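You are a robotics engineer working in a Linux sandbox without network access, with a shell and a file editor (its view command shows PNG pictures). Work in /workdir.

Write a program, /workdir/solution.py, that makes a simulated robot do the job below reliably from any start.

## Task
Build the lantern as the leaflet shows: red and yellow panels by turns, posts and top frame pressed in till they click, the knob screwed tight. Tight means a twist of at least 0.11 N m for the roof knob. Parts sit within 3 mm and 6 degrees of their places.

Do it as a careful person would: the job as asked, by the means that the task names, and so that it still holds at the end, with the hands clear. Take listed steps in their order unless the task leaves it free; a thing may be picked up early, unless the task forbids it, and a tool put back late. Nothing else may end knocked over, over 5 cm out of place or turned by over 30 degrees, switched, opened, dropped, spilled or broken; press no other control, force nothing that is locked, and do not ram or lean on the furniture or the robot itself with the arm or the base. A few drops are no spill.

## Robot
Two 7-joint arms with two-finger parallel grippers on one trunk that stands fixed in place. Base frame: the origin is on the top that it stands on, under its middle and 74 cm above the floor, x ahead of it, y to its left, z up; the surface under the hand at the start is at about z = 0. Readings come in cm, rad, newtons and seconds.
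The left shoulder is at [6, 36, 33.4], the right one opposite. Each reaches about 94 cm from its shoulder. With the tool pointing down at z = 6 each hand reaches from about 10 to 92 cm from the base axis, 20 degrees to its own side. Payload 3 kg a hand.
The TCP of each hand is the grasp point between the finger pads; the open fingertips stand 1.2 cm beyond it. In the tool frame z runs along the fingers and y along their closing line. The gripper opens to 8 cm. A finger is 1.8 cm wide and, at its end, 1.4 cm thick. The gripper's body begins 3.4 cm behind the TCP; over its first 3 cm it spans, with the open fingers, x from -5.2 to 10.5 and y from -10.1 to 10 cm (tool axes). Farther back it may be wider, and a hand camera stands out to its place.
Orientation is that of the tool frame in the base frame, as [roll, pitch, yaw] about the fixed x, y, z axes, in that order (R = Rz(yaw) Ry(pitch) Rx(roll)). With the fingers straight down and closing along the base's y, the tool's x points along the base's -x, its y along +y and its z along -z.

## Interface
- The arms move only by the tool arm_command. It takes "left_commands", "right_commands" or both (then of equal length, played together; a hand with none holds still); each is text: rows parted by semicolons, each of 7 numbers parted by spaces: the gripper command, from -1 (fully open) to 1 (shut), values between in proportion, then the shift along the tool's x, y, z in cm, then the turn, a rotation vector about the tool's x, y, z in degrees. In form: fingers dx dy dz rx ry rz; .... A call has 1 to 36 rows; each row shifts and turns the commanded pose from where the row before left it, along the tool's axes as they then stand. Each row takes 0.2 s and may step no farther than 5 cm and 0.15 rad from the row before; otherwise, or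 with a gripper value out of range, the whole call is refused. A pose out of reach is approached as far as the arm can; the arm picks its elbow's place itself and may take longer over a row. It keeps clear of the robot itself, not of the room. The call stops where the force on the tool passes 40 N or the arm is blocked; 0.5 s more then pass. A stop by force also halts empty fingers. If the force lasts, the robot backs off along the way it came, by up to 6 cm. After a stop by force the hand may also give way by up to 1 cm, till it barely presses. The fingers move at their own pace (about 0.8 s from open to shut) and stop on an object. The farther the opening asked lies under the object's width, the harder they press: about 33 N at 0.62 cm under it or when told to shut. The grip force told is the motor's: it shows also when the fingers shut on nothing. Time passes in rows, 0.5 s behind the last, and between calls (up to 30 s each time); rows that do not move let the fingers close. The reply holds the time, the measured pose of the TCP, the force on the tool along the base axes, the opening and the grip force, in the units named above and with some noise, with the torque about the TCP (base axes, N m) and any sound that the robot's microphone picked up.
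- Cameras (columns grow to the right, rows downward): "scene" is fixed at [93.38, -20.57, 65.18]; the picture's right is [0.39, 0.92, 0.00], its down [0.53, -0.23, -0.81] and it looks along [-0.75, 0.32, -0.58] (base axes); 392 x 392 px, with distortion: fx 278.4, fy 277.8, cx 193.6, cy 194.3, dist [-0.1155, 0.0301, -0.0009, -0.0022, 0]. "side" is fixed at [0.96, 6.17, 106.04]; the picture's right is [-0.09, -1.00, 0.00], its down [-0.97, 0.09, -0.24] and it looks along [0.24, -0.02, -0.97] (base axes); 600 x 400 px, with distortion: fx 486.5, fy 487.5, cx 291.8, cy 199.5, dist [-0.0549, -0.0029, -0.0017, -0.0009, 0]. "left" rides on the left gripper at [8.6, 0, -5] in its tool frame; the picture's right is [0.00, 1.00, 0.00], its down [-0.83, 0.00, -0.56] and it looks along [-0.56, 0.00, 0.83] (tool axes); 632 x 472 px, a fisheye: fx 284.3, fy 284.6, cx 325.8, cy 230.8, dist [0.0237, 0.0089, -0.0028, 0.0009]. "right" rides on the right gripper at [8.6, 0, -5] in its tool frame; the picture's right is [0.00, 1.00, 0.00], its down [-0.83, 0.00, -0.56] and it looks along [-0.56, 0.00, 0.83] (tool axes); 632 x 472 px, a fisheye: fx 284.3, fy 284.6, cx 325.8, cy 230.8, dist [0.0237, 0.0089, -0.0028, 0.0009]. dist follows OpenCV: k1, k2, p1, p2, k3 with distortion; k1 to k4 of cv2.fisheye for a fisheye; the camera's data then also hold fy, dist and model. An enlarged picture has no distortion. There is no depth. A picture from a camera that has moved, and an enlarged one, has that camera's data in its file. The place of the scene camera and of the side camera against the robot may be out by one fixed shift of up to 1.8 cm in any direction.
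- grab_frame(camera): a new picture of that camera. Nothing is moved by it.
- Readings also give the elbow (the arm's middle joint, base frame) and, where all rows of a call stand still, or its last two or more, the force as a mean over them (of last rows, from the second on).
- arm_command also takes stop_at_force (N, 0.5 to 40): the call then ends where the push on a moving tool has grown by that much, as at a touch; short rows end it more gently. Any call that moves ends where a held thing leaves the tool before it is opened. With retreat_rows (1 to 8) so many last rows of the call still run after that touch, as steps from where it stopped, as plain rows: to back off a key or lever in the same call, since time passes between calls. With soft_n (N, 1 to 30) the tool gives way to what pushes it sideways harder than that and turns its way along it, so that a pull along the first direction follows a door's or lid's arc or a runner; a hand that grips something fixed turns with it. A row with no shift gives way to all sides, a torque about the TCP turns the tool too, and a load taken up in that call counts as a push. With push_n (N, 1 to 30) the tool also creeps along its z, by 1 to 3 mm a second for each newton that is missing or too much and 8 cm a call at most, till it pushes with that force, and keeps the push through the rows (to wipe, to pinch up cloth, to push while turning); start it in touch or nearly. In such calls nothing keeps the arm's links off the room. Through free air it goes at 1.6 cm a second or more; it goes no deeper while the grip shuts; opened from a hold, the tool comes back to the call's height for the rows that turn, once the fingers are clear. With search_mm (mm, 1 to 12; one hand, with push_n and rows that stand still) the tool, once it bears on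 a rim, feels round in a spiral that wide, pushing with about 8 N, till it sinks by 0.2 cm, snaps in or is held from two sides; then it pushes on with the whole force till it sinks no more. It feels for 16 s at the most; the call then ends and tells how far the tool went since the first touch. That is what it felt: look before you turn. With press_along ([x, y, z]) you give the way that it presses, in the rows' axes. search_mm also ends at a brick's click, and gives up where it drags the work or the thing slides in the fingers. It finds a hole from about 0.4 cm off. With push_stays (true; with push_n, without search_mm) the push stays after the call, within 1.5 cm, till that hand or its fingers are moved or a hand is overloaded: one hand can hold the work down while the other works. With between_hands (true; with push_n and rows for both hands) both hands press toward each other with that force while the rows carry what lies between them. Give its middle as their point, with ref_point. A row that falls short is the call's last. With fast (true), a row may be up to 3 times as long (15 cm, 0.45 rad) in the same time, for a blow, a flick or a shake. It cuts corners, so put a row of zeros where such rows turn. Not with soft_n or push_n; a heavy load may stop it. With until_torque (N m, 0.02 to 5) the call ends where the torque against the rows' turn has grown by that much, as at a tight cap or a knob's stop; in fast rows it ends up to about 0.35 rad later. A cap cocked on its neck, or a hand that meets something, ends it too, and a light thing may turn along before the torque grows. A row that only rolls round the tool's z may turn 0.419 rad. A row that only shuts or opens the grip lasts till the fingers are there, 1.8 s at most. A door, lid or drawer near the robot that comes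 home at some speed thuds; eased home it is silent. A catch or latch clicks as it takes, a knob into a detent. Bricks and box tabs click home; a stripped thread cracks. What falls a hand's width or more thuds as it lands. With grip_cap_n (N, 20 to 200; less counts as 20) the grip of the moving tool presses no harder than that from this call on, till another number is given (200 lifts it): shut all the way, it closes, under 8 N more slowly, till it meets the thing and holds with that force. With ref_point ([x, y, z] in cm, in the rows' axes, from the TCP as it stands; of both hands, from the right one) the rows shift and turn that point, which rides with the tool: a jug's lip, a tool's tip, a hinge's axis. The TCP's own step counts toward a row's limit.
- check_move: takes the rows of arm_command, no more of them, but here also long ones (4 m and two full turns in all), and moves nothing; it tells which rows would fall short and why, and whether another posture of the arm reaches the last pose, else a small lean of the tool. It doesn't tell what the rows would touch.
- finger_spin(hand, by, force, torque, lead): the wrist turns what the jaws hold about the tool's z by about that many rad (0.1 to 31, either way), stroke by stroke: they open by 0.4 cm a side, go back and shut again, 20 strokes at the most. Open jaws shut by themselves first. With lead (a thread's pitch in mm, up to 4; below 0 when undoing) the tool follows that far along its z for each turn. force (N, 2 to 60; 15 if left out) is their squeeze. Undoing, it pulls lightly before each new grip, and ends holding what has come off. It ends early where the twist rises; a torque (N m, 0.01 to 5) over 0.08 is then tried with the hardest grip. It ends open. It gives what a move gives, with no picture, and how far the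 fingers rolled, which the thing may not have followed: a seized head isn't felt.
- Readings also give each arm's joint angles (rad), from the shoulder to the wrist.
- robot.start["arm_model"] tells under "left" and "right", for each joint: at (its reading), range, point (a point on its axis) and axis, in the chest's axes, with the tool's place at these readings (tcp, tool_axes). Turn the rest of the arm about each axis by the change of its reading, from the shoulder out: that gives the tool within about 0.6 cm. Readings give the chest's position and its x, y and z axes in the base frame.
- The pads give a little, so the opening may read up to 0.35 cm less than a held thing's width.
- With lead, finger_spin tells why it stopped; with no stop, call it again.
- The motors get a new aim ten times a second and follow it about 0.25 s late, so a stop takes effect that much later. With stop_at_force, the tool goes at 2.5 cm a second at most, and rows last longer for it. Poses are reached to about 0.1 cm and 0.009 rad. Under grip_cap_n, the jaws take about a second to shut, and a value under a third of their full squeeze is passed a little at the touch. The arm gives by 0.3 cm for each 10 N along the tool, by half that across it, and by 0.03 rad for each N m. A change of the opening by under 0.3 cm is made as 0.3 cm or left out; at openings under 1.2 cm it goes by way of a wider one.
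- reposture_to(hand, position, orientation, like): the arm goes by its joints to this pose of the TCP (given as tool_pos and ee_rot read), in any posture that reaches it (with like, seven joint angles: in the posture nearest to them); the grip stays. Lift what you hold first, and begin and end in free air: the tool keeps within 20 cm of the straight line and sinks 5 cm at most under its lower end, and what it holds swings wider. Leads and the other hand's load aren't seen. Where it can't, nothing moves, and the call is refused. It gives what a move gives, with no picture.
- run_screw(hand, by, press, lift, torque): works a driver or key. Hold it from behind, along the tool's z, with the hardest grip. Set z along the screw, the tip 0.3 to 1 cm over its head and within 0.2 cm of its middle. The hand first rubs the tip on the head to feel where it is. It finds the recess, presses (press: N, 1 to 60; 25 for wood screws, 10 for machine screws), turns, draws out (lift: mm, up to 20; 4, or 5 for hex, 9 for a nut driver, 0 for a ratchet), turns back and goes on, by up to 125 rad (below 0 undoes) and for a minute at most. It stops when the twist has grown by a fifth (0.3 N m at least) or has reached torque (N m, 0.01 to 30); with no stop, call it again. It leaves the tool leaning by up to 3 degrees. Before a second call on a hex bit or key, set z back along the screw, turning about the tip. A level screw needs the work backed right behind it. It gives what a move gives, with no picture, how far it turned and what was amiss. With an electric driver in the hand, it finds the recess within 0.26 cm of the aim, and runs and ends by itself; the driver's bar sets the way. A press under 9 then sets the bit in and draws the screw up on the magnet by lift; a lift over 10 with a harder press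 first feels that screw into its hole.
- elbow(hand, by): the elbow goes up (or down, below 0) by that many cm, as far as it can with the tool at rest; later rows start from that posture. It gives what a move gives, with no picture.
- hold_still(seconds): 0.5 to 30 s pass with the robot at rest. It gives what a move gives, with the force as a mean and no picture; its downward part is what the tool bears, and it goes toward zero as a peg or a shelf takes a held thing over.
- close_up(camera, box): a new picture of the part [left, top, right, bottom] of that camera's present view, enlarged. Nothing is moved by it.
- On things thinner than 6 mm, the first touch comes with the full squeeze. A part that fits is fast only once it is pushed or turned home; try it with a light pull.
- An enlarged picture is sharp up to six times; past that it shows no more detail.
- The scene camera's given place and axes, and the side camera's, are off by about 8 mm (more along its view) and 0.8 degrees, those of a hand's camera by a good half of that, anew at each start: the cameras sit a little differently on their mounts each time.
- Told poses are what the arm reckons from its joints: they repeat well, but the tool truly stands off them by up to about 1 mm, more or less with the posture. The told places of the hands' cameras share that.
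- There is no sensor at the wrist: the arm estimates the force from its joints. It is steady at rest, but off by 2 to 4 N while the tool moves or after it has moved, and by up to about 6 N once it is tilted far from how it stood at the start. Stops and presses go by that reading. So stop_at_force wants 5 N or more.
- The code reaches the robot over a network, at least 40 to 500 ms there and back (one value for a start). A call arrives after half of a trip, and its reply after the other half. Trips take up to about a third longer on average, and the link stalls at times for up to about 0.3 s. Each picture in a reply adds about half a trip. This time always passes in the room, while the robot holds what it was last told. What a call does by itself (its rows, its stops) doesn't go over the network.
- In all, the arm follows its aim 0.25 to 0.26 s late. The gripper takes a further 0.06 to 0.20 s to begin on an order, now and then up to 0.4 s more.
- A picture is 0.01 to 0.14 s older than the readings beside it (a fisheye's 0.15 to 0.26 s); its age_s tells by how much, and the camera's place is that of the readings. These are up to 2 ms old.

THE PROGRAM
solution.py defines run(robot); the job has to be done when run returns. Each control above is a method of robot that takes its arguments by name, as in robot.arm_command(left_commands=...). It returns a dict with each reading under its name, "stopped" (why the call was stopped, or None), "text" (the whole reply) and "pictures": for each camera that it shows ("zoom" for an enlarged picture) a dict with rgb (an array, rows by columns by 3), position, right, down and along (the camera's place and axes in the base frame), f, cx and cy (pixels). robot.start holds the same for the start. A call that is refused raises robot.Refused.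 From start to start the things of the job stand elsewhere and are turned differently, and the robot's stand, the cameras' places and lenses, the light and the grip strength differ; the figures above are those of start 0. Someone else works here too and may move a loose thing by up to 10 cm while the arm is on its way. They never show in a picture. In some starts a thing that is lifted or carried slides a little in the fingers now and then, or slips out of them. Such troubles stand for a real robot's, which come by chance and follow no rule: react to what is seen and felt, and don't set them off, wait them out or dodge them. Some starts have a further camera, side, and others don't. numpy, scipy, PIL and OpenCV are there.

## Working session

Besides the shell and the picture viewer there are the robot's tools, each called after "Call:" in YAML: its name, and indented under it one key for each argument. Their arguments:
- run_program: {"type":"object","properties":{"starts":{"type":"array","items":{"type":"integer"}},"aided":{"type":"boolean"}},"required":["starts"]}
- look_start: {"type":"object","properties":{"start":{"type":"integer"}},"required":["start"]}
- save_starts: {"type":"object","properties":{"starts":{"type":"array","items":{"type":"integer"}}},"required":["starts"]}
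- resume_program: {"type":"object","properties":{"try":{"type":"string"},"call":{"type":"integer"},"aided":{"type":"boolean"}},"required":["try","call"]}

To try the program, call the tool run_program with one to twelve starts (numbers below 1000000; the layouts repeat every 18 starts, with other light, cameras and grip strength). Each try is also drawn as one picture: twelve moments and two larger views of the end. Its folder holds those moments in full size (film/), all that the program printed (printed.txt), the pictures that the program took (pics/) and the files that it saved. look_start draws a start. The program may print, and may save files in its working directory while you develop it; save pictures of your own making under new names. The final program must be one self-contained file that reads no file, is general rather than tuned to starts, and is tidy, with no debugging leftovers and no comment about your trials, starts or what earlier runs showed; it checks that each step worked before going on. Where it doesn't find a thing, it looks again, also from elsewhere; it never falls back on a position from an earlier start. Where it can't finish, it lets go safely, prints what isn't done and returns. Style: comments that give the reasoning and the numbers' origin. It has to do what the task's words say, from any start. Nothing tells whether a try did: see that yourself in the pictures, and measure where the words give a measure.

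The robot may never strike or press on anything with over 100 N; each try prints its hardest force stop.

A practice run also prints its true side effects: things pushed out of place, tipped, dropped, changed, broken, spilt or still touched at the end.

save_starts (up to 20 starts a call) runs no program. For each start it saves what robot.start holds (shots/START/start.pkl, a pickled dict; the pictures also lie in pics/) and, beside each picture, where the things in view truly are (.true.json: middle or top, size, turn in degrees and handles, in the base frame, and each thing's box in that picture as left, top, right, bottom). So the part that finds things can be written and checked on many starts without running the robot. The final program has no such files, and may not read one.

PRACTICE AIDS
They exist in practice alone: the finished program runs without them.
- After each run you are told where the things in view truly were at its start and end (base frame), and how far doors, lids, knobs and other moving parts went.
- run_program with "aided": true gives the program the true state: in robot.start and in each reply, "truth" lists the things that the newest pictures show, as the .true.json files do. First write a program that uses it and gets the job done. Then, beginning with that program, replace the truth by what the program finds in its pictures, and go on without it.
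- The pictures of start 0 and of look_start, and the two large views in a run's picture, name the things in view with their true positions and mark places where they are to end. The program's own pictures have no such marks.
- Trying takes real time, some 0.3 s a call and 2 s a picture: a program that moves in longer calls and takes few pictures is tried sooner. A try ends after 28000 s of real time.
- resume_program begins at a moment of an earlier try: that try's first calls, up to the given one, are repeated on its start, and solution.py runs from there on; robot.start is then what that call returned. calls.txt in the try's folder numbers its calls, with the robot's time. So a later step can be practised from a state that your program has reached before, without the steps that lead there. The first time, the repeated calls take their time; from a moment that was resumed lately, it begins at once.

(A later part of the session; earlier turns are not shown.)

```bash
cd /workdir; cat src/0_dev.txt; cat src/1_*; cat src/5_arm*
```

```text
import pickle as _pickle, time as _time
_LOG = open("log.txt", "w"); _T0 = _time.time(); _N = [0]; _FITS = []
np.set_printoptions(precision=3, suppress=True, linewidth=200)
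def note(*a):
    print("%4.0f" % (_time.time() - _T0), *[round(float(v), 3) if isinstance(v, (float, np.floating)) else v for v in a], file=_LOG, flush=True)
def describe(p):
    t = angle_between(p[:3, 2], UP)
    if t > 80 and p[2, 2] < 0.1 and abs(np.linalg.det(p[:3, :3])) > 0:
        return "(%.2f %.2f %.2f t%.1f h%.0f y%.0f)" % (*p[:3, 3], 180 - t, heading(-p[:3, 2]), heading(np.cross(p[:3, 1], UP)))
    return "(%.2f %.2f %.2f T%.1f y%.1f)" % (*p[:3, 3], t, heading(p[:3, 0]))
def overlay(kind, prior, pose, fit, views, sigma, spheres, tag=""):
    _N[0] += 1
    note("  fit#%d" % _N[0], kind.name, tag, describe(pose), "step", fit.step[:3].round(2), np.degrees(fit.step[3:6]).round(1), "share %.2f n%d" % (fit.share, fit.count), "dbt", fit.doubt[:3].round(2))
    ims = []
    for v in views:
        im = v.picture["rgb"].copy()
        e = kind.outline(apply(inverse(pose), v.eye[None])[0]); P = apply(pose, e.points)
        for p, h in zip(v.project(P), hidden(v.eye, P, np.vstack([spheres, v.blockers]))):
            if abs(p).max() < 3000: cv2.circle(im, tuple(int(a) for a in p * 16), 14, (255, 0, 255) if h else (0, 255, 0), -1, cv2.LINE_AA, 4)
        ims.append(im)
    cv2.imwrite("fit%03d.jpg" % _N[0], np.hstack(ims)[..., ::-1], [cv2.IMWRITE_JPEG_QUALITY, 85])
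    _FITS.append(dict(n=_N[0], kind=kind.name, tag=tag, prior=prior, pose=pose, sigma=sigma, spheres=spheres.astype(np.float32),
                      parts=[(k.name, s) for k, s in getattr(kind, "parts", [])],
                      views=[dict(number=v.number, pose=v.pose, told=v.told, blockers=v.blockers.astype(np.float32), truth=v.truth, tool=v.tool, meta={k: x for k, x in v.picture.items() if k != "rgb"}) for v in views]))
    _pickle.dump(_FITS[-1], open("fit%03d.pkl" % _N[0], "wb"))
    t = views[-1].truth
    if t and tag == "" and kind.name == "lantern": note("      lean", [(o["name"][:4], o["tilt"]) for o in t if "panel" in o["name"] and length(np.array(o["centre"][:2]) - pose[:2, 3]) < 7], [(o["centre"], o["yaw"]) for o in t if "base" in o["name"]])
    if t and kind.name != "lantern":
        m = apply(pose, np.array([[0, 0, {"post": 6.05, "candle": 3.5, "candle holder": 1.4, "base": 1.2, "roof": 2.3, "knob": 1.9, "top frame": 3.4}.get(kind.name, 5.5)]]))[0]
        b = min(t, key=lambda o: length(np.array(o["centre"]) - m))
        note("      truth", b["name"], "err", (m - b["centre"]).round(2), "tilt", b["tilt"], "yaw", b["yaw"])
def checkpoint(b):
    t = b.table
    _pickle.dump(dict(things=[(x.kind.name, x.pose.tolist(), bool(x.known), x.set_down) for x in t.things], parts=[(k.name, p.tolist()) for k, p in t.lantern.kind.parts],
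                      stands={k.name: np.array(v).tolist() for k, v in t.stands.items()}, arms=[(a.mount.tolist(), a.table.tolist(), a.fingers, a in b.planner.busy) for a in b.arms],
                      readings={k: np.array(v).tolist() for k, v in b.link.readings.items() if k.startswith(("left_", "right_", "clock"))}, count=b.link.count), open("cp%04d.pkl" % b.link.count, "wb"))
"""Builds the hexagonal lantern in the leaflet's order.

    holder, candle, six posts, three red panels, three yellow panels, top frame, roof, knob

Every part goes through the same cycle: find it, measure it from close by, choose an arm and a grip
that suit both the pick and the place, measure it again in the fingers, lower it by feel and check
that it sits. A part that no single grip can bring home is first set down where a better grip is
possible. All seeing is done with the two hand cameras, which are calibrated on the lantern's base.

Lengths are in cm, angles in degrees unless said otherwise, and poses are 4 x 4 matrices.
"""
import heapq
import itertools
from collections import namedtuple

import cv2
import numpy as np
from scipy.optimize import least_squares
from scipy.spatial.distance import cdist
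from scipy.spatial.transform import Rotation

RANDOM = np.random.default_rng(0)
UP = np.array([0.0, 0.0, 1.0])
inverse = np.linalg.inv


# ------------------------------------------------------------------------------------------------
# Poses
# ------------------------------------------------------------------------------------------------

def shift(x=0.0, y=0.0, z=0.0):
    pose = np.eye(4)
    pose[:3, 3] = x, y, z
    return pose


def turn(axis, degrees):
    """A turn about the axis "x", "y" or "z"."""
    i, j = {"x": (1, 2), "y": (2, 0), "z": (0, 1)}[axis]
    cos, sin = np.cos(np.radians(degrees)), np.sin(np.radians(degrees))
    pose = np.eye(4)
    pose[i, i], pose[i, j], pose[j, i], pose[j, j] = cos, -sin, sin, cos
    return pose


def apply(pose, points):
    """Points carried by one pose, or by each of a stack of poses."""
    return points @ np.swapaxes(pose[..., :3, :3], -1, -2) + pose[..., None, :3, 3]


def nudged(pose, step):
    """The pose shifted by step[:3] and turned about its own origin by step[3:] (rad), both in the
    outer frame's axes. A stack of steps gives a stack of poses."""
    step = np.asarray(step, float)
    out = np.broadcast_to(pose, step.shape[:-1] + (4, 4)).copy()
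    out[..., :3, :3] = Rotation.from_rotvec(step[..., 3:]).as_matrix() @ pose[:3, :3]
    out[..., :3, 3] += step[..., :3]
    return out


def step_between(start, end):
    """The step with which `nudged` turns one pose into the other."""
    rotation = Rotation.from_matrix(end[:3, :3] @ start[:3, :3].T)
    return np.r_[end[:3, 3] - start[:3, 3], rotation.as_rotvec()]


def subdivided(poses, distance, degrees):
    """The poses with so many put in between that no step is longer than the limits."""
    out = [poses[0]]
    for start, end in zip(poses, poses[1:]):
        step = step_between(start, end)
        count = 1 + int(max(length(step[:3]) / distance, np.degrees(length(step[3:])) / degrees))
        out += list(nudged(start, np.outer(np.arange(1, count + 1) / count, step)))
    return np.array(out)


def spread(across, up, tilt, yaw):
    """Standard deviations of a step: horizontal and vertical in cm, tilt and yaw in degrees."""
    return np.r_[across, across, up, np.radians([tilt, tilt, yaw])]


def length(vectors):
    return np.linalg.norm(vectors, axis=-1)


def unit(vectors):
    return vectors / (length(vectors)[..., None] + 1e-12)


def angle_between(a, b):
    return np.degrees(np.arccos(np.clip(unit(a) @ unit(b), -1, 1)))


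def heading(vector):
    return np.degrees(np.arctan2(vector[1], vector[0]))


def wrapped(degrees, period=360):
    return (degrees + period / 2) % period - period / 2


def circle(radius, height, count, phase=0.0):
    angles = np.radians(phase + np.arange(count) * 360 / count)
    return np.c_[radius * np.cos(angles), radius * np.sin(angles), np.full(count, float(height))]


def lattice(xs, ys, zs):
    return np.array(list(itertools.product(xs, ys, zs)), float)


def balls(points, radius):
    """Spheres as rows of x, y, z, radius. Obstacles and things that block a view are made of them."""
    return np.c_[points, np.full(len(points), radius)]


def moved_balls(pose, spheres):
    return np.c_[apply(pose, spheres[:, :3]), spheres[:, 3]]


NO_BALLS = np.zeros((0, 4))


# ------------------------------------------------------------------------------------------------
# The hand's shape, and the arms
# ------------------------------------------------------------------------------------------------

OPEN = 8.0
SHOULDER_HEIGHT = 33.4
# The robot's fixed parts: the two arm pedestals with their shoulders, and the mast with its foot
# and bracket.
PEDESTALS = np.vstack([balls(lattice([6], [-36, 36], np.arange(3, 36, 4)), 8.0), balls(lattice([1], [-36, 36], [3, 8]), 8.0),
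                       balls(lattice([6], [-36, 36], [SHOULDER_HEIGHT - 2]), 12.1)])
MAST = np.vstack([balls(lattice([0], [0], [2, 3]), 5.6), balls(lattice([0], [0], [7]), 3.5),
                  balls(lattice(np.arange(-9, 3, 1.5), [-1.5, 1.5], [10]), 2.0),
                  balls(np.linspace([-2.4, 0, 12], [-9.3, 1.3, 60], 25), 3.0)])


def downward(yaw, pitch=0.0):
    """Fingers down and camera toward -x, then pitched so that the camera rises, then yawed."""
    return turn("z", yaw) @ turn("y", 180 + pitch)


def hand_boxes(width):
    """The hand as boxes in the tool frame: rows of middle and half size."""
    inner = width / 2
    spans = [(-1.7, 1.7, -10.2, 10.2, -5.0, -3.4), (-2.3, 2.3, -10.2, 10.2, -10.3, -5.0),      # palm
             (-5.2, -2.3, -1.7, 1.7, -8.5, -4.5), (2.3, 7.5, -1.5, 1.5, -10.3, -6.5),          # bracket
             (7.5, 11.0, -1.5, 1.5, -8.5, -4.4), (-4.4, 4.4, -4.4, 4.4, -18.0, -10.3)]         # camera, flange
    for near, far, low, high in ((0.0, 1.4, -0.9, 1.2), (0.1, 2.0, -2.0, -0.9), (0.3, 2.6, -3.4, -2.0)):
        spans += [(-0.9, 0.9, inner + near, inner + far, low, high),
                  (-0.9, 0.9, -inner - far, -inner - near, low, high)]
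    spans = np.array(spans, np.float32)
    return (spans[:, ::2] + spans[:, 1::2]) / 2, (spans[:, 1::2] - spans[:, ::2]) / 2


def finger_spheres(width):
    return np.array([[x, side * (width / 2 + out), z, 0.7] for side in (-1, 1) for x in (-0.35, 0.35)
                     for out, z in ((0.7, 0.6), (0.7, -0.3), (1.2, -1.2), (1.7, -2.1), (1.9, -3.0))])


def hand_gaps(tools, width, spheres):
    """For each tool pose the least distance from the hand to the spheres; at most 10."""
    gaps = np.full(len(tools), 10.0)
    for k in range(0, len(tools), 50):
        batch = tools[k:k + 50]
        near = spheres[(length(spheres[:, None, :3] - batch[:, :3, 3]).min(1) < 22 + spheres[:, 3])]
        if len(near):
            local = apply(inverse(batch), near[:, :3]).astype(np.float32)
            for middle, half in zip(*hand_boxes(width)):
                outside = np.maximum(np.abs(local - middle) - half, 0)
                gaps[k:k + 50] = np.minimum(gaps[k:k + 50], (np.sqrt(np.einsum("ijk,ijk->ij", outside, outside))
                                                             - near[:, 3]).min(1))
    return gaps


def lowest(tools, width):
    """The height of the hand's lowest point."""
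    middles, halves = hand_boxes(width)
    return (apply(tools, middles)[..., 2] - np.abs(tools[:, 2, :3]) @ halves.T).min(1)


def sphere_gap(these, those):
    if not len(these) or not len(those):
        return np.inf
    return (cdist(these[:, :3], those[:, :3]) - these[:, 3:] - those[:, 3]).min()


def raised(pose, height):
    return shift(0, 0, height) @ pose


def backed(tool, distance):
    """The tool pose drawn back, halfway between straight up and along its fingers."""
    return shift(*distance * unit(UP - tool[:3, 2])) @ tool


def rows_through(poses, fingers):
    """The command rows that lead through the poses."""
    steps = [step_between(np.eye(4), inverse(a) @ b) for a, b in zip(poses, poses[1:])]
    return [" ".join(f"{v:.4f}" for v in (fingers, *step[:3], *np.degrees(step[3:]))) for step in steps]


class Link:
    """The line to the robot. It keeps the newest readings and counts the clicks heard."""

    def __init__(self, robot):
        self.robot, self.readings, self.clicks = robot, dict(robot.start), 0

    def call(self, control, **arguments):
        reply = getattr(self.robot, control)(**arguments)
        self.readings.update(reply)
        self.count = getattr(self, "count", 0) + 1  #DEV
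        if control != "check_move" and (reply["stopped"] or "heard" in reply["text"] or "reach" in reply["text"]): note("   !", self.count, control, [r[:110] for r in reply["text"].splitlines() if r.startswith(("stopped", "heard")) or "reach" in r])  #DEV
        self.clicks += any(row.startswith("heard") and ("snap" in row or "click" in row)
                           for row in reply["text"].splitlines())
        return reply


class Arm:
    # Ranges (rad) of the joints that limit this job: shoulder lift, elbow, wrist pitch and roll.
    LIFT, ELBOW, PITCH, ROLL = 1.728, (0.105, 3.037), (-0.576, 3.124), (-3.648, 2.077)

    def __init__(self, link, name):
        self.link, self.name = link, name
        self.side = 1 if name == "left" else -1
        self.shoulder = np.array([6.0, 36.0 * self.side, SHOULDER_HEIGHT])
        self.fingers = -1.0
        self.mount, self.table = np.zeros(6), None
        self.lens = View(link.robot.start["pictures"][name], self.mount)
        self.camera = inverse(self.pose) @ self.lens.told

    def reading(self, name):
        return np.array(self.link.readings[f"{self.name}_{name}"], float)

    @property
    def pose(self):
        pose = shift(*self.reading("tool_pos"))
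        pose[:3, :3] = Rotation.from_euler("xyz", self.reading("ee_rot")).as_matrix()
        return pose

    @property
    def width(self):
        return float(self.reading("gripper_width"))

    @property
    def shut(self):
        return self.fingers == 1

    # ---- kinematics; the link lengths are those of robot.start["arm_model"]

    @property
    def spheres(self):
        """The arm as it stands, from the shoulder to the palm."""
        flange = self.pose @ shift(0, 0, -20.7)
        wrist = flange @ turn("z", self.side * np.degrees(self.reading("joint angles")[6])) @ shift(8.8)
        bones = [self.shoulder, self.reading("elbow"), wrist[:3, 3], flange[:3, 3], apply(self.pose, -12 * UP[None])[0]]
        palm = apply(self.pose, np.vstack([lattice([0], [-8, -4, 0, 4, 8], [-6.5]), [[9, 0, -6.5], [0, 0, -2]]]))
        return np.vstack([balls(np.linspace(a, b, 6), 6.0) for a, b in zip(bones, bones[1:])] + [balls(palm, 3.0)])

    def postures(self, tools):
        """The easiest posture for each tool pose: its strain (infinite if there is none), the
        wrist's roll, and points along the wrist and forearm. With the roll given, the other joints
        follow in closed form, so all rolls are tried."""
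        rolls = np.linspace(*self.ROLL, 67)[1:-1]
        wrists = tools[:, None] @ np.array([shift(0, 0, -20.7) @ turn("z", self.side * np.degrees(roll)) @ shift(8.8)
                                            for roll in rolls])
        axes, centres = wrists[..., :3, :3], wrists[..., :3, 3]
        x, y, z = np.einsum("nkij,nki->jnk", axes, self.shoulder - centres)
        upper, fore = np.hypot(8.25, 31.6), np.hypot(8.25, 38.4)
        with np.errstate(invalid="ignore"):
            elbow = (np.arctan(8.25 / 31.6) + np.arctan(8.25 / 38.4)
                     + np.arccos((x * x + y * y + z * z - upper ** 2 - fore ** 2) / (2 * upper * fore)))
            out = 8.25 * (1 - np.cos(elbow)) + 31.6 * np.sin(elbow)
            back = -8.25 * np.sin(elbow) - 31.6 * np.cos(elbow) - 38.4
            twist = -np.arcsin(y / out)
        pitch = (np.arctan2(out * np.cos(twist), back) - np.arctan2(x, z) + 1.5) % (2 * np.pi) - 1.5
        across = 8.25 * np.cos(twist)
        local = np.stack([across * np.cos(pitch) + 38.4 * np.sin(pitch), -8.25 * np.sin(twist),
                          across * np.sin(pitch) - 38.4 * np.cos(pitch)], -1)
        elbows = centres + np.einsum("nkij,nkj->nki", axes, local)
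        rise = (elbows[..., 2] - SHOULDER_HEIGHT) / upper
        spare = np.minimum.reduce([self.ELBOW[1] - elbow, elbow - 0.6, pitch - self.PITCH[0], self.PITCH[1] - pitch,
                                   np.broadcast_to(np.minimum(rolls - self.ROLL[0], self.ROLL[1] - rolls), x.shape),
                                   rise + 0.1])
        strain = 3 * np.clip(1 - spare / 0.4, 0, 1) ** 2 + 0.4 * twist ** 2 + 0.6 * (1 - rise)
        strain = np.where(spare > 0, strain, np.inf)
        best = np.arange(len(tools)), np.argmin(strain, 1)
        wrist, flange = centres[best], apply(tools, -20.7 * UP[None])[:, 0]
        links = [flange, (flange + wrist) / 2] + [wrist + part * (elbows[best] - wrist) for part in (0, 0.15, 0.3, 0.5)]
        return strain[best], rolls[best[1]], np.nan_to_num(np.stack(links, 1))

    def attitude(self, pose, roll):
        """The pose as position, lean and yaw. The yaw counts on past a half turn as the wrist's roll
        does, so that going straight between two attitudes never crosses the roll's end stop."""
        axis = np.cross(-UP, pose[:3, 2])
        lean = unit(axis) * np.radians(angle_between(-UP, pose[:3, 2]))
        yaw = heading(Rotation.from_rotvec(-lean).apply(-pose[:3, 0]))
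        expected = heading(pose[:3, 3] - self.shoulder) + self.side * np.degrees(roll)
        return np.r_[pose[:3, 3], lean, expected + wrapped(yaw - expected)]

    def swing(self, start, goal, roll=None):
        """Poses from start to goal, turning the way round that the wrist allows."""
        rolls = self.postures(np.array([start, goal]))[1]
        first, last = self.attitude(start, rolls[0] if roll is None else roll), self.attitude(goal, rolls[1])
        steps = 1 + int(max(abs(last[6] - first[6]) / 40, np.degrees(length(last[3:6] - first[3:6])) / 25))
        return [nudged(downward(key[6]), key[:6]) for key in np.linspace(first, last, steps + 1)[1:]]

    # ---- moving

    def reaches(self, path):
        """Asks the robot, whose own reckoning of its joints and its body has the last word."""
        try:
            rows = ";".join(rows_through([self.pose, *path], self.fingers))
            return "fall short" not in self.link.call("check_move", **{f"{self.name}_commands": rows})["text"]
        except self.link.robot.Refused:
            return False

    def follow(self, path, **options):
        """Goes through the poses; returns why it ended early, or None. The rows start from the
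        measured pose, so each move also takes out the error that the one before left."""
        rows = rows_through(subdivided([self.pose, *path], 4.5, 7.5), self.fingers)
        for k in range(0, len(rows), 36):
            reply = self.link.call("arm_command", **{f"{self.name}_commands": ";".join(rows[k:k + 36])}, **options)
            if reply["stopped"] or "out of reach" in reply["text"]:
                return reply["stopped"] or "out of reach"
        return None

    def roll_room(self):
        """How far the wrist can still roll clockwise, in degrees, keeping 40 from its end stop."""
        roll = self.reading("joint angles")[6]
        return np.degrees(roll - self.ROLL[0] if self.side > 0 else self.ROLL[1] - roll) - 40

    def roll(self, degrees):
        """A pure roll may take rows three times as long as other turns."""
        count = 1 + int(abs(degrees) / 22)
        rows = [f"{self.fingers:.4f} 0 0 0 0 0 {degrees / count:.4f}"] * count
        self.link.call("arm_command", **{f"{self.name}_commands": ";".join(rows)})

    def is_at(self, pose):
        error = step_between(self.pose, pose)
        return length(error[:3]) < 1.5 and length(error[3:]) < 0.1

    def settle(self, pose, within=0.035):
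        """Joint friction leaves a move up to 0.1 cm aside. That repeats when the hand comes down
        the same way again, so it can be taken out, and stays out as the hand goes on down."""
        for _ in range(4):
            error = step_between(self.pose, pose)
            note("    settle", error)  #DEV
            if length(error[:2]) < within and length(error[3:]) < 0.006:
                break
            self.follow([raised(pose, 1.0), pose])

    @property
    def twisted(self):
        """Passing near its own shoulder, the arm swings its elbow out sideways and leaves it there."""
        return abs(self.reading("joint angles")[2]) > 0.6

    def reposture(self, pose):
        """Goes to the pose by the joints, ending with the elbow up. The hand has to be high in free air."""
        facing = -self.side * np.radians(heading(pose[:3, 3] - self.shoulder))
        like = [facing, 0.0, 0.0, 2.3, 0.0, 1.0, self.postures(pose[None])[1][0]]
        try:
            self.link.call("reposture_to", hand=self.name, position=[float(v) for v in pose[:3, 3]],
                           orientation=[float(v) for v in Rotation.from_matrix(pose[:3, :3]).as_euler("xyz")],
                           like=[float(v) for v in like])
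        except self.link.robot.Refused as refusal:
            note("   reposture refused", refusal)  #DEV
            pass        # the caller sees that the arm hasn't arrived

    def rest(self):
        """A picture is up to 0.26 s older than its readings, so the arm must have come to rest."""
        self.link.call("hold_still", seconds=0.5)

    def set_width(self, width):
        self.fingers = 1 - width / 4
        self.follow([self.pose])

    # ---- looking

    def picture(self, reply, name, blockers):
        view = View(reply["pictures"][name], self.mount)
        self.link.pictures = getattr(self.link, "pictures", 0) + 1; view.number, view.truth, view.tool = self.link.pictures, reply.get("truth"), self.pose  #DEV
        view.blockers = np.vstack([moved_balls(self.pose, finger_spheres(self.width)), blockers])
        return view

    def glance(self, blockers=NO_BALLS):
        return self.picture(self.link.call("grab_frame", camera=self.name), self.name, blockers)

    def zoom(self, points, blockers=NO_BALLS):
        """An enlarged picture that holds the points. It shows at most 50 px to the cm, as the
        models are true only to about 0.03 cm, and at most the sixfold size (a box of 105 px)."""
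        local = apply(inverse(self.pose @ self.camera @ nudged(np.eye(4), self.mount)), points)
        pixels, size = self.lens.pixels(local), np.array(self.lens.rgb.shape[1::-1])
        low, high = np.clip(pixels.min(0), 0, size), np.clip(pixels.max(0), 0, size)
        finest = size[0] / 2 * self.lens.picture["f"] / length(local.mean(0)) / 50
        half = np.clip(max((high - low).max() / 2 + 15, finest), 53, 190)
        middle = np.clip((low + high) / 2, half, size - half)
        box = [int(v) for v in (*(middle - half), *(middle + half))]
        return self.picture(self.link.call("close_up", camera=self.name, box=box), "zoom", blockers)
```

```bash
cd /workdir; cat src/6_planner.py
```

```text
# ------------------------------------------------------------------------------------------------
# Choosing arms, grips and routes
# ------------------------------------------------------------------------------------------------

class Unfinished(Exception):
    """The job can't go on."""


class Setback(Exception):
    """A step went wrong, and is to be tried again after a new look."""


# One way to move a part: the arm, the tool's pose at the pick, the part's pose in the tool frame,
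# the part's width and the jaws' opening, the part's pose at the goal, and its seat on the base
# (None if it is only set down).
Way = namedtuple("Way", "arm tool hold width opening goal seat")

LOOK_DISTANCE = 7.0     # a part is measured from this far before its grip
FINGER_ROOM = 0.6       # beside the part, for each open finger
IN_THE_OPEN = 28.0      # beyond this x, the hand is clear of the pedestals however it turns
CRUISE = 26.0           # at this height a held post passes over the standing ones, and the fingers over the knob


def crowding(gap, least, ample):
    """A cost that is 0 with an ample gap, rises to 3 at the least allowed, and is infinite below."""
    return np.where(gap < least, np.inf, 3 * np.clip((ample - gap) / (ample - least), 0, 1) ** 2)


def squared(pose):
    """A lying round part's pose, spun about its own axis till its y is level."""
    if abs(pose[2, 2]) > 0.9:
        return pose
    level = unit(np.cross(UP, pose[:3, 2]))
    out = pose.copy()
    out[:3, :2] = np.c_[np.cross(level, pose[:3, 2]), level]
    return out


class Planner:
    def __init__(self, arms, table):
        self.arms, self.table = arms, table
        self.busy = set(arms)       # the arms that aren't parked

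    def obstacles(self, *without):
        """Things that have been seen only from afar may stand 0.5 cm off."""
        return np.vstack([MAST] + [thing.spheres + [0, 0, 0, 0.5 * (not thing.known)]
                                   for thing in self.table.things if thing not in without])

    def costs(self, arm, tools, width, obstacles):
        """How awkward each tool pose is; infinite where it can't be taken."""
        costs = np.full(len(tools), np.inf)
        keep = np.flatnonzero((tools[:, 2, 2] < 0.1)
                              & (lowest(tools, width) > self.table.floor(tools[:, :3, 3]) - 0.03))
        if not len(keep):
            return costs
        strain, _, links = arm.postures(tools[keep])
        # The robot keeps its wrists about 18 cm from its pedestals' axes, but not its fingers or cameras.
        clear = cdist(links[:, :3].reshape(-1, 3), PEDESTALS[:, :3]).reshape(len(keep), -1).min(1)
        strain += 3 * np.clip((23 - clear) / 6, 0, 1.6) ** 2
        strain += crowding(hand_gaps(tools[keep], width, PEDESTALS), 1.2, 5.0)
        strain += 0.04 * np.maximum(0, length(tools[keep, :2, 3] - arm.shoulder[:2]) - 45)
        keep, links, strain = (values[np.isfinite(strain)] for values in (keep, links, strain))
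        if not len(keep):
            return costs
        tall = obstacles[obstacles[:, 2] > 4]
        room = (cdist(links.reshape(-1, 3), tall[:, :3]) - tall[:, 3]).min(1).reshape(len(keep), -1)
        room = np.minimum(room, links[..., 2] - 1.5).min(1) - 6.0       # the links' radius
        lean = np.arccos(np.clip(-tools[keep, 2, 2], -1, 1))
        costs[keep] = (strain + 1.0 * lean ** 2 + 1.0 * lean + crowding(room, 0.0, 5.0)
                       + crowding(hand_gaps(tools[keep], width, obstacles), 0.15, 1.3))
        return costs

    # ---- routes. A load is a (thing, way) pair, or None for an empty hand.

    def room_along(self, poses, load):
        """The least gap on a path for the hand and for its load."""
        poses = subdivided(poses, 3, 10)
        thing, way = load or (None, None)
        obstacles = np.vstack([self.obstacles(thing), PEDESTALS])
        gaps = [hand_gaps(poses, way.width if load else OPEN, obstacles).min()]
        if load:
            gaps += [sphere_gap(moved_balls(pose @ way.hold, thing.kind.spheres), obstacles) for pose in poses]
        return min(gaps)

    def ways_out(self, arm, pose, height, load=None):
        """Paths from the pose up and out into the open, where the hand is free to turn; the
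        roomiest first. Beside a pedestal the hand may have to rise only a little, or to back off
        along its fingers, so as to pass under the shoulder."""
        paths = []
        for rise, back in ((height, 0), (11, 0), (3, 9), (7, 0), (3, 4), (0, 4), (0, 0))[:5 if load else 7]:
            lifted = raised(pose, np.clip(height - pose[2, 3], 0, rise))
            clear = lifted @ shift(0, 0, -back)
            x, y, z = clear[:3, 3]
            outside = clear.copy()
            outside[:3, 3] = np.clip(x, 32, 52), arm.side * np.clip(arm.side * y, -18, 66), max(z, height)
            paths.append([lifted, clear, outside] if back else [lifted, outside])
            if pose[0, 3] > IN_THE_OPEN or height < CRUISE:
                return paths
        rooms = np.array([min(3.0, self.room_along(path, load)) for path in paths])
        return [paths[k] for k in np.argsort(-rooms, kind="stable")[:4] if rooms[k] > min(0.8, rooms.max() - 0.1)]

    def routes(self, arm, start, goal, load=None):
        """Yields routes at the least height that keeps clear of everything on the way across."""
        roll = arm.reading("joint angles")[6] if np.allclose(start, arm.pose) else None

        def through(out, back):
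            return [*out, *arm.swing(out[-1], back[-1], roll), *back[-2::-1], goal]

        if load:
            # It is carried low where there is room, so that it doesn't fall far if it slips out.
            thing, way = load
            hang = max(end[2, 3] - apply(end @ way.hold, thing.kind.spheres[:, :3])[:, 2].min() for end in (start, goal))
            for height in (height for height in (hang + 6.5, hang + 11.5) if height < CRUISE):
                path = through(*(self.ways_out(arm, end, height, load)[0] for end in (start, goal)))
                if self.room_along(path[:-1], load) > 1.5 and np.isfinite(
                        self.costs(arm, subdivided(path[:-1], 6, 20), way.width, self.obstacles(thing))).all():
                    yield path
                    break
        for height in (CRUISE, 32, 40):
            outs, backs = (self.ways_out(arm, end, height, load) for end in (start, goal))
            if self.room_along([outs[0][-1], *arm.swing(outs[0][-1], backs[0][-1], roll)], load) > 2.0:
                break
        for out, back in itertools.islice(itertools.product(outs, backs), 8):
            yield through(out, back)

    def route(self, arm, goal, load=None):
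        """The first route from where the arm stands that the robot confirms, or None."""
        return next((path for path in self.routes(arm, arm.pose, goal, load) if arm.reaches(path)), None)

    def withdraw(self, arm, height=CRUISE, load=None):
        outs = self.ways_out(arm, arm.pose, height, load)
        arm.follow(next((out for out in outs if arm.reaches(out)), outs[0]))

    def use(self, arm):
        """Draws empty hands out of tight places, and parks the other one out at its own side."""
        for other in [other for other in self.arms if other in self.busy and not other.shut]:
            if other.pose[0, 3] < IN_THE_OPEN:
                self.withdraw(other)
            if other is not arm:
                self.travel(other, shift(32, 64 * other.side, 38) @ downward(45 * other.side))
                self.busy.remove(other)

    def travel(self, arm, goal, load=None):
        path = self.route(arm, goal, load)
        stopped = arm.follow(path) if path else "out of reach"
        if stopped == "out of reach":
            # The elbow has wandered into a corner; going by the joints, high up, undoes that.
            note("REPOSTURE", arm.link.readings["text"][:200])  #DEV
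            self.withdraw(arm, 38, load)
            if arm.pose[2, 3] > 33:
                arm.reposture(self.ways_out(arm, goal, 38, load)[0][-1])
            path = self.route(arm, goal, load)
            stopped = arm.follow(path) if path else stopped
        note("travel", arm.name, describe(goal), step_between(arm.pose, goal), stopped, "via z%.0f" % max(p[2, 3] for p in path or [goal]))  #DEV
        if stopped or not arm.is_at(goal):
            raise Setback(f"the {arm.name} arm didn't get through")

    def go(self, arm, goal):
        self.use(arm)
        self.busy.add(arm)
        self.travel(arm, goal)

    def aside(self, arm, tool, step, held=None):
        """The tool pose moved by the level part of the step or by its opposite, whichever is easier."""
        sides = np.array([shift(*way * length(step) * unit(step * [1, 1, 0])) @ tool for way in (-1, 1)])
        costs = self.costs(arm, sides, OPEN, self.obstacles(held))
        return sides[np.argmin(np.minimum(costs, 50) + 0.02 * length(sides[:, :3, 3] - arm.shoulder))]

    def first_reachable(self, options):
        """Goes to the cheapest of (cost, arm, tool pose) that the robot can reach; returns the arm."""
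        for cost, arm, tool in sorted(options, key=lambda option: option[0])[:12]:
            self.use(arm)
            if np.isfinite(cost) and self.route(arm, tool):
                self.go(arm, tool)
                return arm
        raise Setback("no place to look from")

    def go_and_see(self, thing, earlier=(), holder=None):
        """Brings a hand camera to where it sees the thing freely, from another side than the earlier
        views, and returns its arm. If one arm holds the thing, the other looks from its own side."""
        sight = unit(np.array([-0.35, 0.0, 1.0]))       # in the tool frame; it passes the fingers
        near = (24 if holder else 16) + np.ptp(thing.spheres[:, :3], axis=0).max()
        tools = np.array([downward(yaw, pitch) for yaw in range(0, 360, 30) for pitch in (-15, 0, 20, 45, 65)] * 2)
        distances = np.repeat([near, near + 10], len(tools) // 2)
        eyes = thing.middle - distances[:, None] * (tools[:, :3, :3] @ sight)
        tools[:, :3, 3] = eyes - tools[:, :3, :3] @ self.arms[0].camera[:3, 3]
        obstacles = np.vstack([self.obstacles(), holder.spheres if holder else NO_BALLS])
        blockers = np.vstack([self.obstacles(thing), PEDESTALS, holder.spheres if holder else NO_BALLS])
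        blockers = blockers[length(blockers[:, :3] - thing.middle) < near + 20]
        costs = 12 * np.array([hidden(eye, thing.spheres[:, :3], blockers).mean() for eye in eyes])
        costs += 0.1 * (distances - near) + 10 * (1 - thing.kind.facing(thing.pose, eyes))
        costs += crowding(hand_gaps(tools, OPEN, obstacles), 2.5, 5.0)
        for view in earlier:
            costs += [0.15 * max(0, 40 - angle_between(eye - thing.middle, view.eye - thing.middle)) for eye in eyes]
        if holder:
            costs[holder.side * (thing.middle[1] - tools[:, 1, 3]) < 12] = np.inf
        options = []
        for arm in (arm for arm in self.arms if arm is not holder):
            total = costs + self.costs(arm, tools, OPEN, obstacles) + (arm not in self.busy)
            options += [(cost, arm, tool) for cost, tool in zip(total, tools)]
        return self.first_reachable(options)

    # ---- grips and goals

    def picks(self, thing, *without):
        """Ways to take the thing, with their costs; they have no goal yet."""
        kind, obstacles = thing.kind, self.obstacles(thing, *without)
        pose = thing.pose if kind.period else squared(thing.pose)
        # A light part that lies free turns into line as the jaws close, so they may come askew.
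        slews = (0, -15, 15, -30, 30) if kind in (KNOB, POST) and abs(pose[2, 2]) < 0.3 else (0,)
        found = []
        for grip, slew in itertools.product(kind.grips, slews):
            opening = min(OPEN, max(1.4, grip.width + 2 * FINGER_ROOM + 0.06 * abs(slew)))
            turned = shift(*thing.middle) @ turn("z", slew) @ shift(*-thing.middle) @ pose
            tilts = np.arange(-170, 181, 10)
            tools = np.array([turned @ turn("z", spin) @ grip.frame @ downward(0, tilt)
                              for tilt in tilts for spin in grip.spins])
            # A low part is taken as deep as the top under it lets the fingertips go; a flat one
            # with the fingertips on that top.
            floor = self.table.floor(tools[:, :3, 3])
            lift = np.maximum(0, floor + np.where(tools[:, 2, 3] < floor + 0.4, 0.0, 0.15) - lowest(tools, opening))
            tools[:, 2, 3] += lift
            fits = np.flatnonzero((lift < 1.4) & (np.abs(tools[:, 2, 1]) < 0.35) & (tools[:, 2, 2] < 0.1))
            fits = fits[hand_gaps(tools[fits], opening, thing.spheres) > 0.1]
            if not len(fits):
                continue
            gaps = [hand_gaps(np.array([backed(tool, distance) for tool in tools[fits]]), opening, obstacles)
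                    for distance in (2.0, 4.5, LOOK_DISTANCE)]
            on_the_way = crowding(np.min(gaps, axis=0), 0.15, 0.6)
            for arm in self.arms:
                costs = np.full(len(tools), np.inf)
                costs[fits] = self.costs(arm, tools[fits], opening, obstacles) + on_the_way
                costs += grip.cost + lift + abs(slew) / 12 + 0.3 * (arm not in self.busy)
                for row in np.arange(len(tools)).reshape(len(tilts), -1):
                    found += [(costs[k], Way(arm, tools[k], inverse(tools[k]) @ turned, grip.width, opening, None, None))
                              for k in row[np.argsort(costs[row])[:4]] if np.isfinite(costs[k])]
        return found

    def goals(self, thing, seats):
        """Where the thing may go, as (cost, pose, seat). Setting it down for a new grip costs extra."""
        kind, base = thing.kind, self.table.lantern.pose
        goals = [(0.0, base @ seat, seat) for seat in seats]
        extra = 6.0 + 6 * thing.set_down
        if kind in self.table.stands:
            others = self.table.spheres()
            stands = [stand for stand in self.table.stands[kind]
                      if sphere_gap(moved_balls(stand, kind.spheres), others) > 0.3]
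            # Those farthest from the robot leave the most grips open.
            goals += [(extra + 0.7 * k, stand, None) for k, stand in enumerate(sorted(stands, key=lambda s: -s[0, 3])[:2])]
        for spot in self.free_spots(thing) if kind not in (FRAME, ROOF) else ():
            if kind not in self.table.stands:
                # The knob stands up by itself from 20 degrees; it would tip only from 33.
                goals += [(extra + lean / 10, shift(*spot) @ shift(0, 0, 0.86 * np.sin(np.radians(lean))) @ turn("z", yaw)
                           @ turn("y", lean), None) for lean in ((0, 10, 20) if kind is KNOB else (0,))
                          for yaw in (range(0, 360, 30) if lean else (0,))]
            if thing.pose[2, 2] < 0.5:
                goals += [(extra + 6, shift(*spot) @ turn("z", yaw) @ kind.rests[1], None) for yaw in range(0, 360, 30)]
        return goals

    def free_spots(self, thing):
        """The roomiest flat spot before each arm."""
        spots = self.table.spots((28, 47), (-54, 55), 3)
        obstacles = self.obstacles(thing)
        room = (cdist(spots[:, :2], obstacles[:, :2]) - obstacles[:, 3])
        merit = np.minimum(room.min(1), 9) + 0.3 * np.minimum(room[:, obstacles[:, 2] > 3].min(1), 20)
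        merit -= 0.05 * length(np.abs(spots[:, :2]) - (40, 25))
        return [spots[np.argmax(np.where(side * spots[:, 1] > 0, merit, -np.inf))] for side in (-1, 1)]

    def places(self, thing, way, goals):
        """The way completed by each of its best goals, with their costs."""
        kind, options = thing.kind, []
        spins = np.array([turn("z", spin) for spin in range(0, 360, kind.period or 15)])
        for cost, pose, seat in goals:
            # The jaws have to open level, or one of them would shove the part.
            level = np.abs((pose @ spins @ inverse(way.hold))[:, 2, 1]) < 0.2
            options += [(cost, pose @ spin, None if seat is None else seat @ spin) for spin in spins[level]]
        if not options:
            return []
        tools = np.array([pose for _, pose, _ in options]) @ inverse(way.hold)
        costs = self.costs(way.arm, tools, max(1.4, way.width + 2 * FINGER_ROOM), self.obstacles(thing))
        costs += [cost for cost, _, _ in options]
        final = np.array([seat is not None for _, _, seat in options])
        if kind is KNOB:
            # It is screwed on by turning about the tool's axis.
            costs[final & (tools[:, 2, 2] > -0.996)] = np.inf
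        costs[lowest(tools, way.width) < 0.1 + self.table.floor(tools[:, :3, 3])] = np.inf
        best = [k for group in (final, ~final) for k in np.flatnonzero(group)[np.argsort(costs[group])[:4]]]
        return [(costs[k], way._replace(goal=options[k][1], seat=options[k][2])) for k in best if np.isfinite(costs[k])]

    def delivers(self, thing, way, approach):
        """Whether the robot can go on from the end of the approach to the way's goal."""
        paths = self.routes(way.arm, approach[-1], way.goal @ inverse(way.hold), (thing, way))
        return any(way.arm.reaches(approach + path) for path in paths)

    def choose(self, thing, seats):
        """The cheapest way to move the thing that the robot confirms, or None. Goals are worked out
        only for the picks that come to the front of the queue."""
        goals, order = self.goals(thing, seats), itertools.count()
        queue = [(cost, next(order), 0, way) for cost, way in self.picks(thing)]
        heapq.heapify(queue)
        refused = []        # tool poses that the robot can't reach; those like them are put off
        while queue and len(refused) < 40:
            cost, _, delay, way = heapq.heappop(queue)
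            arm, ends = way.arm, [way.tool] + ([] if way.goal is None else [way.goal @ inverse(way.hold)])
            apart = [length(step_between(end, pose) * [0.1, 0.1, 0.1, 1, 1, 1])
                     for other, pose in refused + 3 * thing.failed if other is arm for end in ends]
            doubt = 0.7 * sum(gap < 0.45 for gap in apart)
            if min(apart, default=1) < 1e-6:
                continue
            if doubt > delay:
                heapq.heappush(queue, (cost + doubt - delay, next(order), doubt, way))
            elif way.goal is None:
                for extra, whole in self.places(thing, way, goals):
                    heapq.heappush(queue, (cost + extra, next(order), delay, whole))
            else:
                self.use(arm)
                paths = (path + [way.tool] for path in self.routes(arm, arm.pose, backed(way.tool, LOOK_DISTANCE)))
                approach = next((path for path in paths if arm.reaches(path)), None)
                if approach and self.delivers(thing, way, approach):
                    note("WAY", round(cost, 1), arm.name, describe(way.tool), "->", describe(ends[1]), way.seat is not None, way.width)  #DEV
                    return way
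                note(" way?", round(cost, 1), arm.name, describe(way.tool), "->", describe(ends[1]), bool(approach), arm.link.readings["text"][:170])  #DEV
                refused.append((arm, ends[bool(approach)]))
        return None

    def in_the_way(self, thing):
        """The small part nearby without which the best grips on the thing would be open, or None."""
        near = [other for other in self.table.things if other is not thing
                and other.kind in (HOLDER, CANDLE, KNOB, POST, RED, YELLOW)
                and length(other.middle - thing.middle) < (14 if self.table.racked(other) else 22)]
        return max(near, key=lambda other: sum(np.exp(-cost / 3) for cost, _ in self.picks(thing, other)), default=None)

    def still_fits(self, thing, way):
        """Whether the hand has room at the goal with the hold as it has turned out."""
        tool = way.goal @ inverse(way.hold)
        return np.isfinite(self.costs(way.arm, tool[None], way.width + 0.4, self.obstacles(thing))[0])

    def choose_again(self, thing, way, seats):
        """A new goal for a thing that has shifted in the fingers."""
        for _, whole in sorted(self.places(thing, way, self.goals(thing, seats)), key=lambda option: option[0]):
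            if self.delivers(thing, whole, [way.arm.pose]):
                return whole
        return None
```

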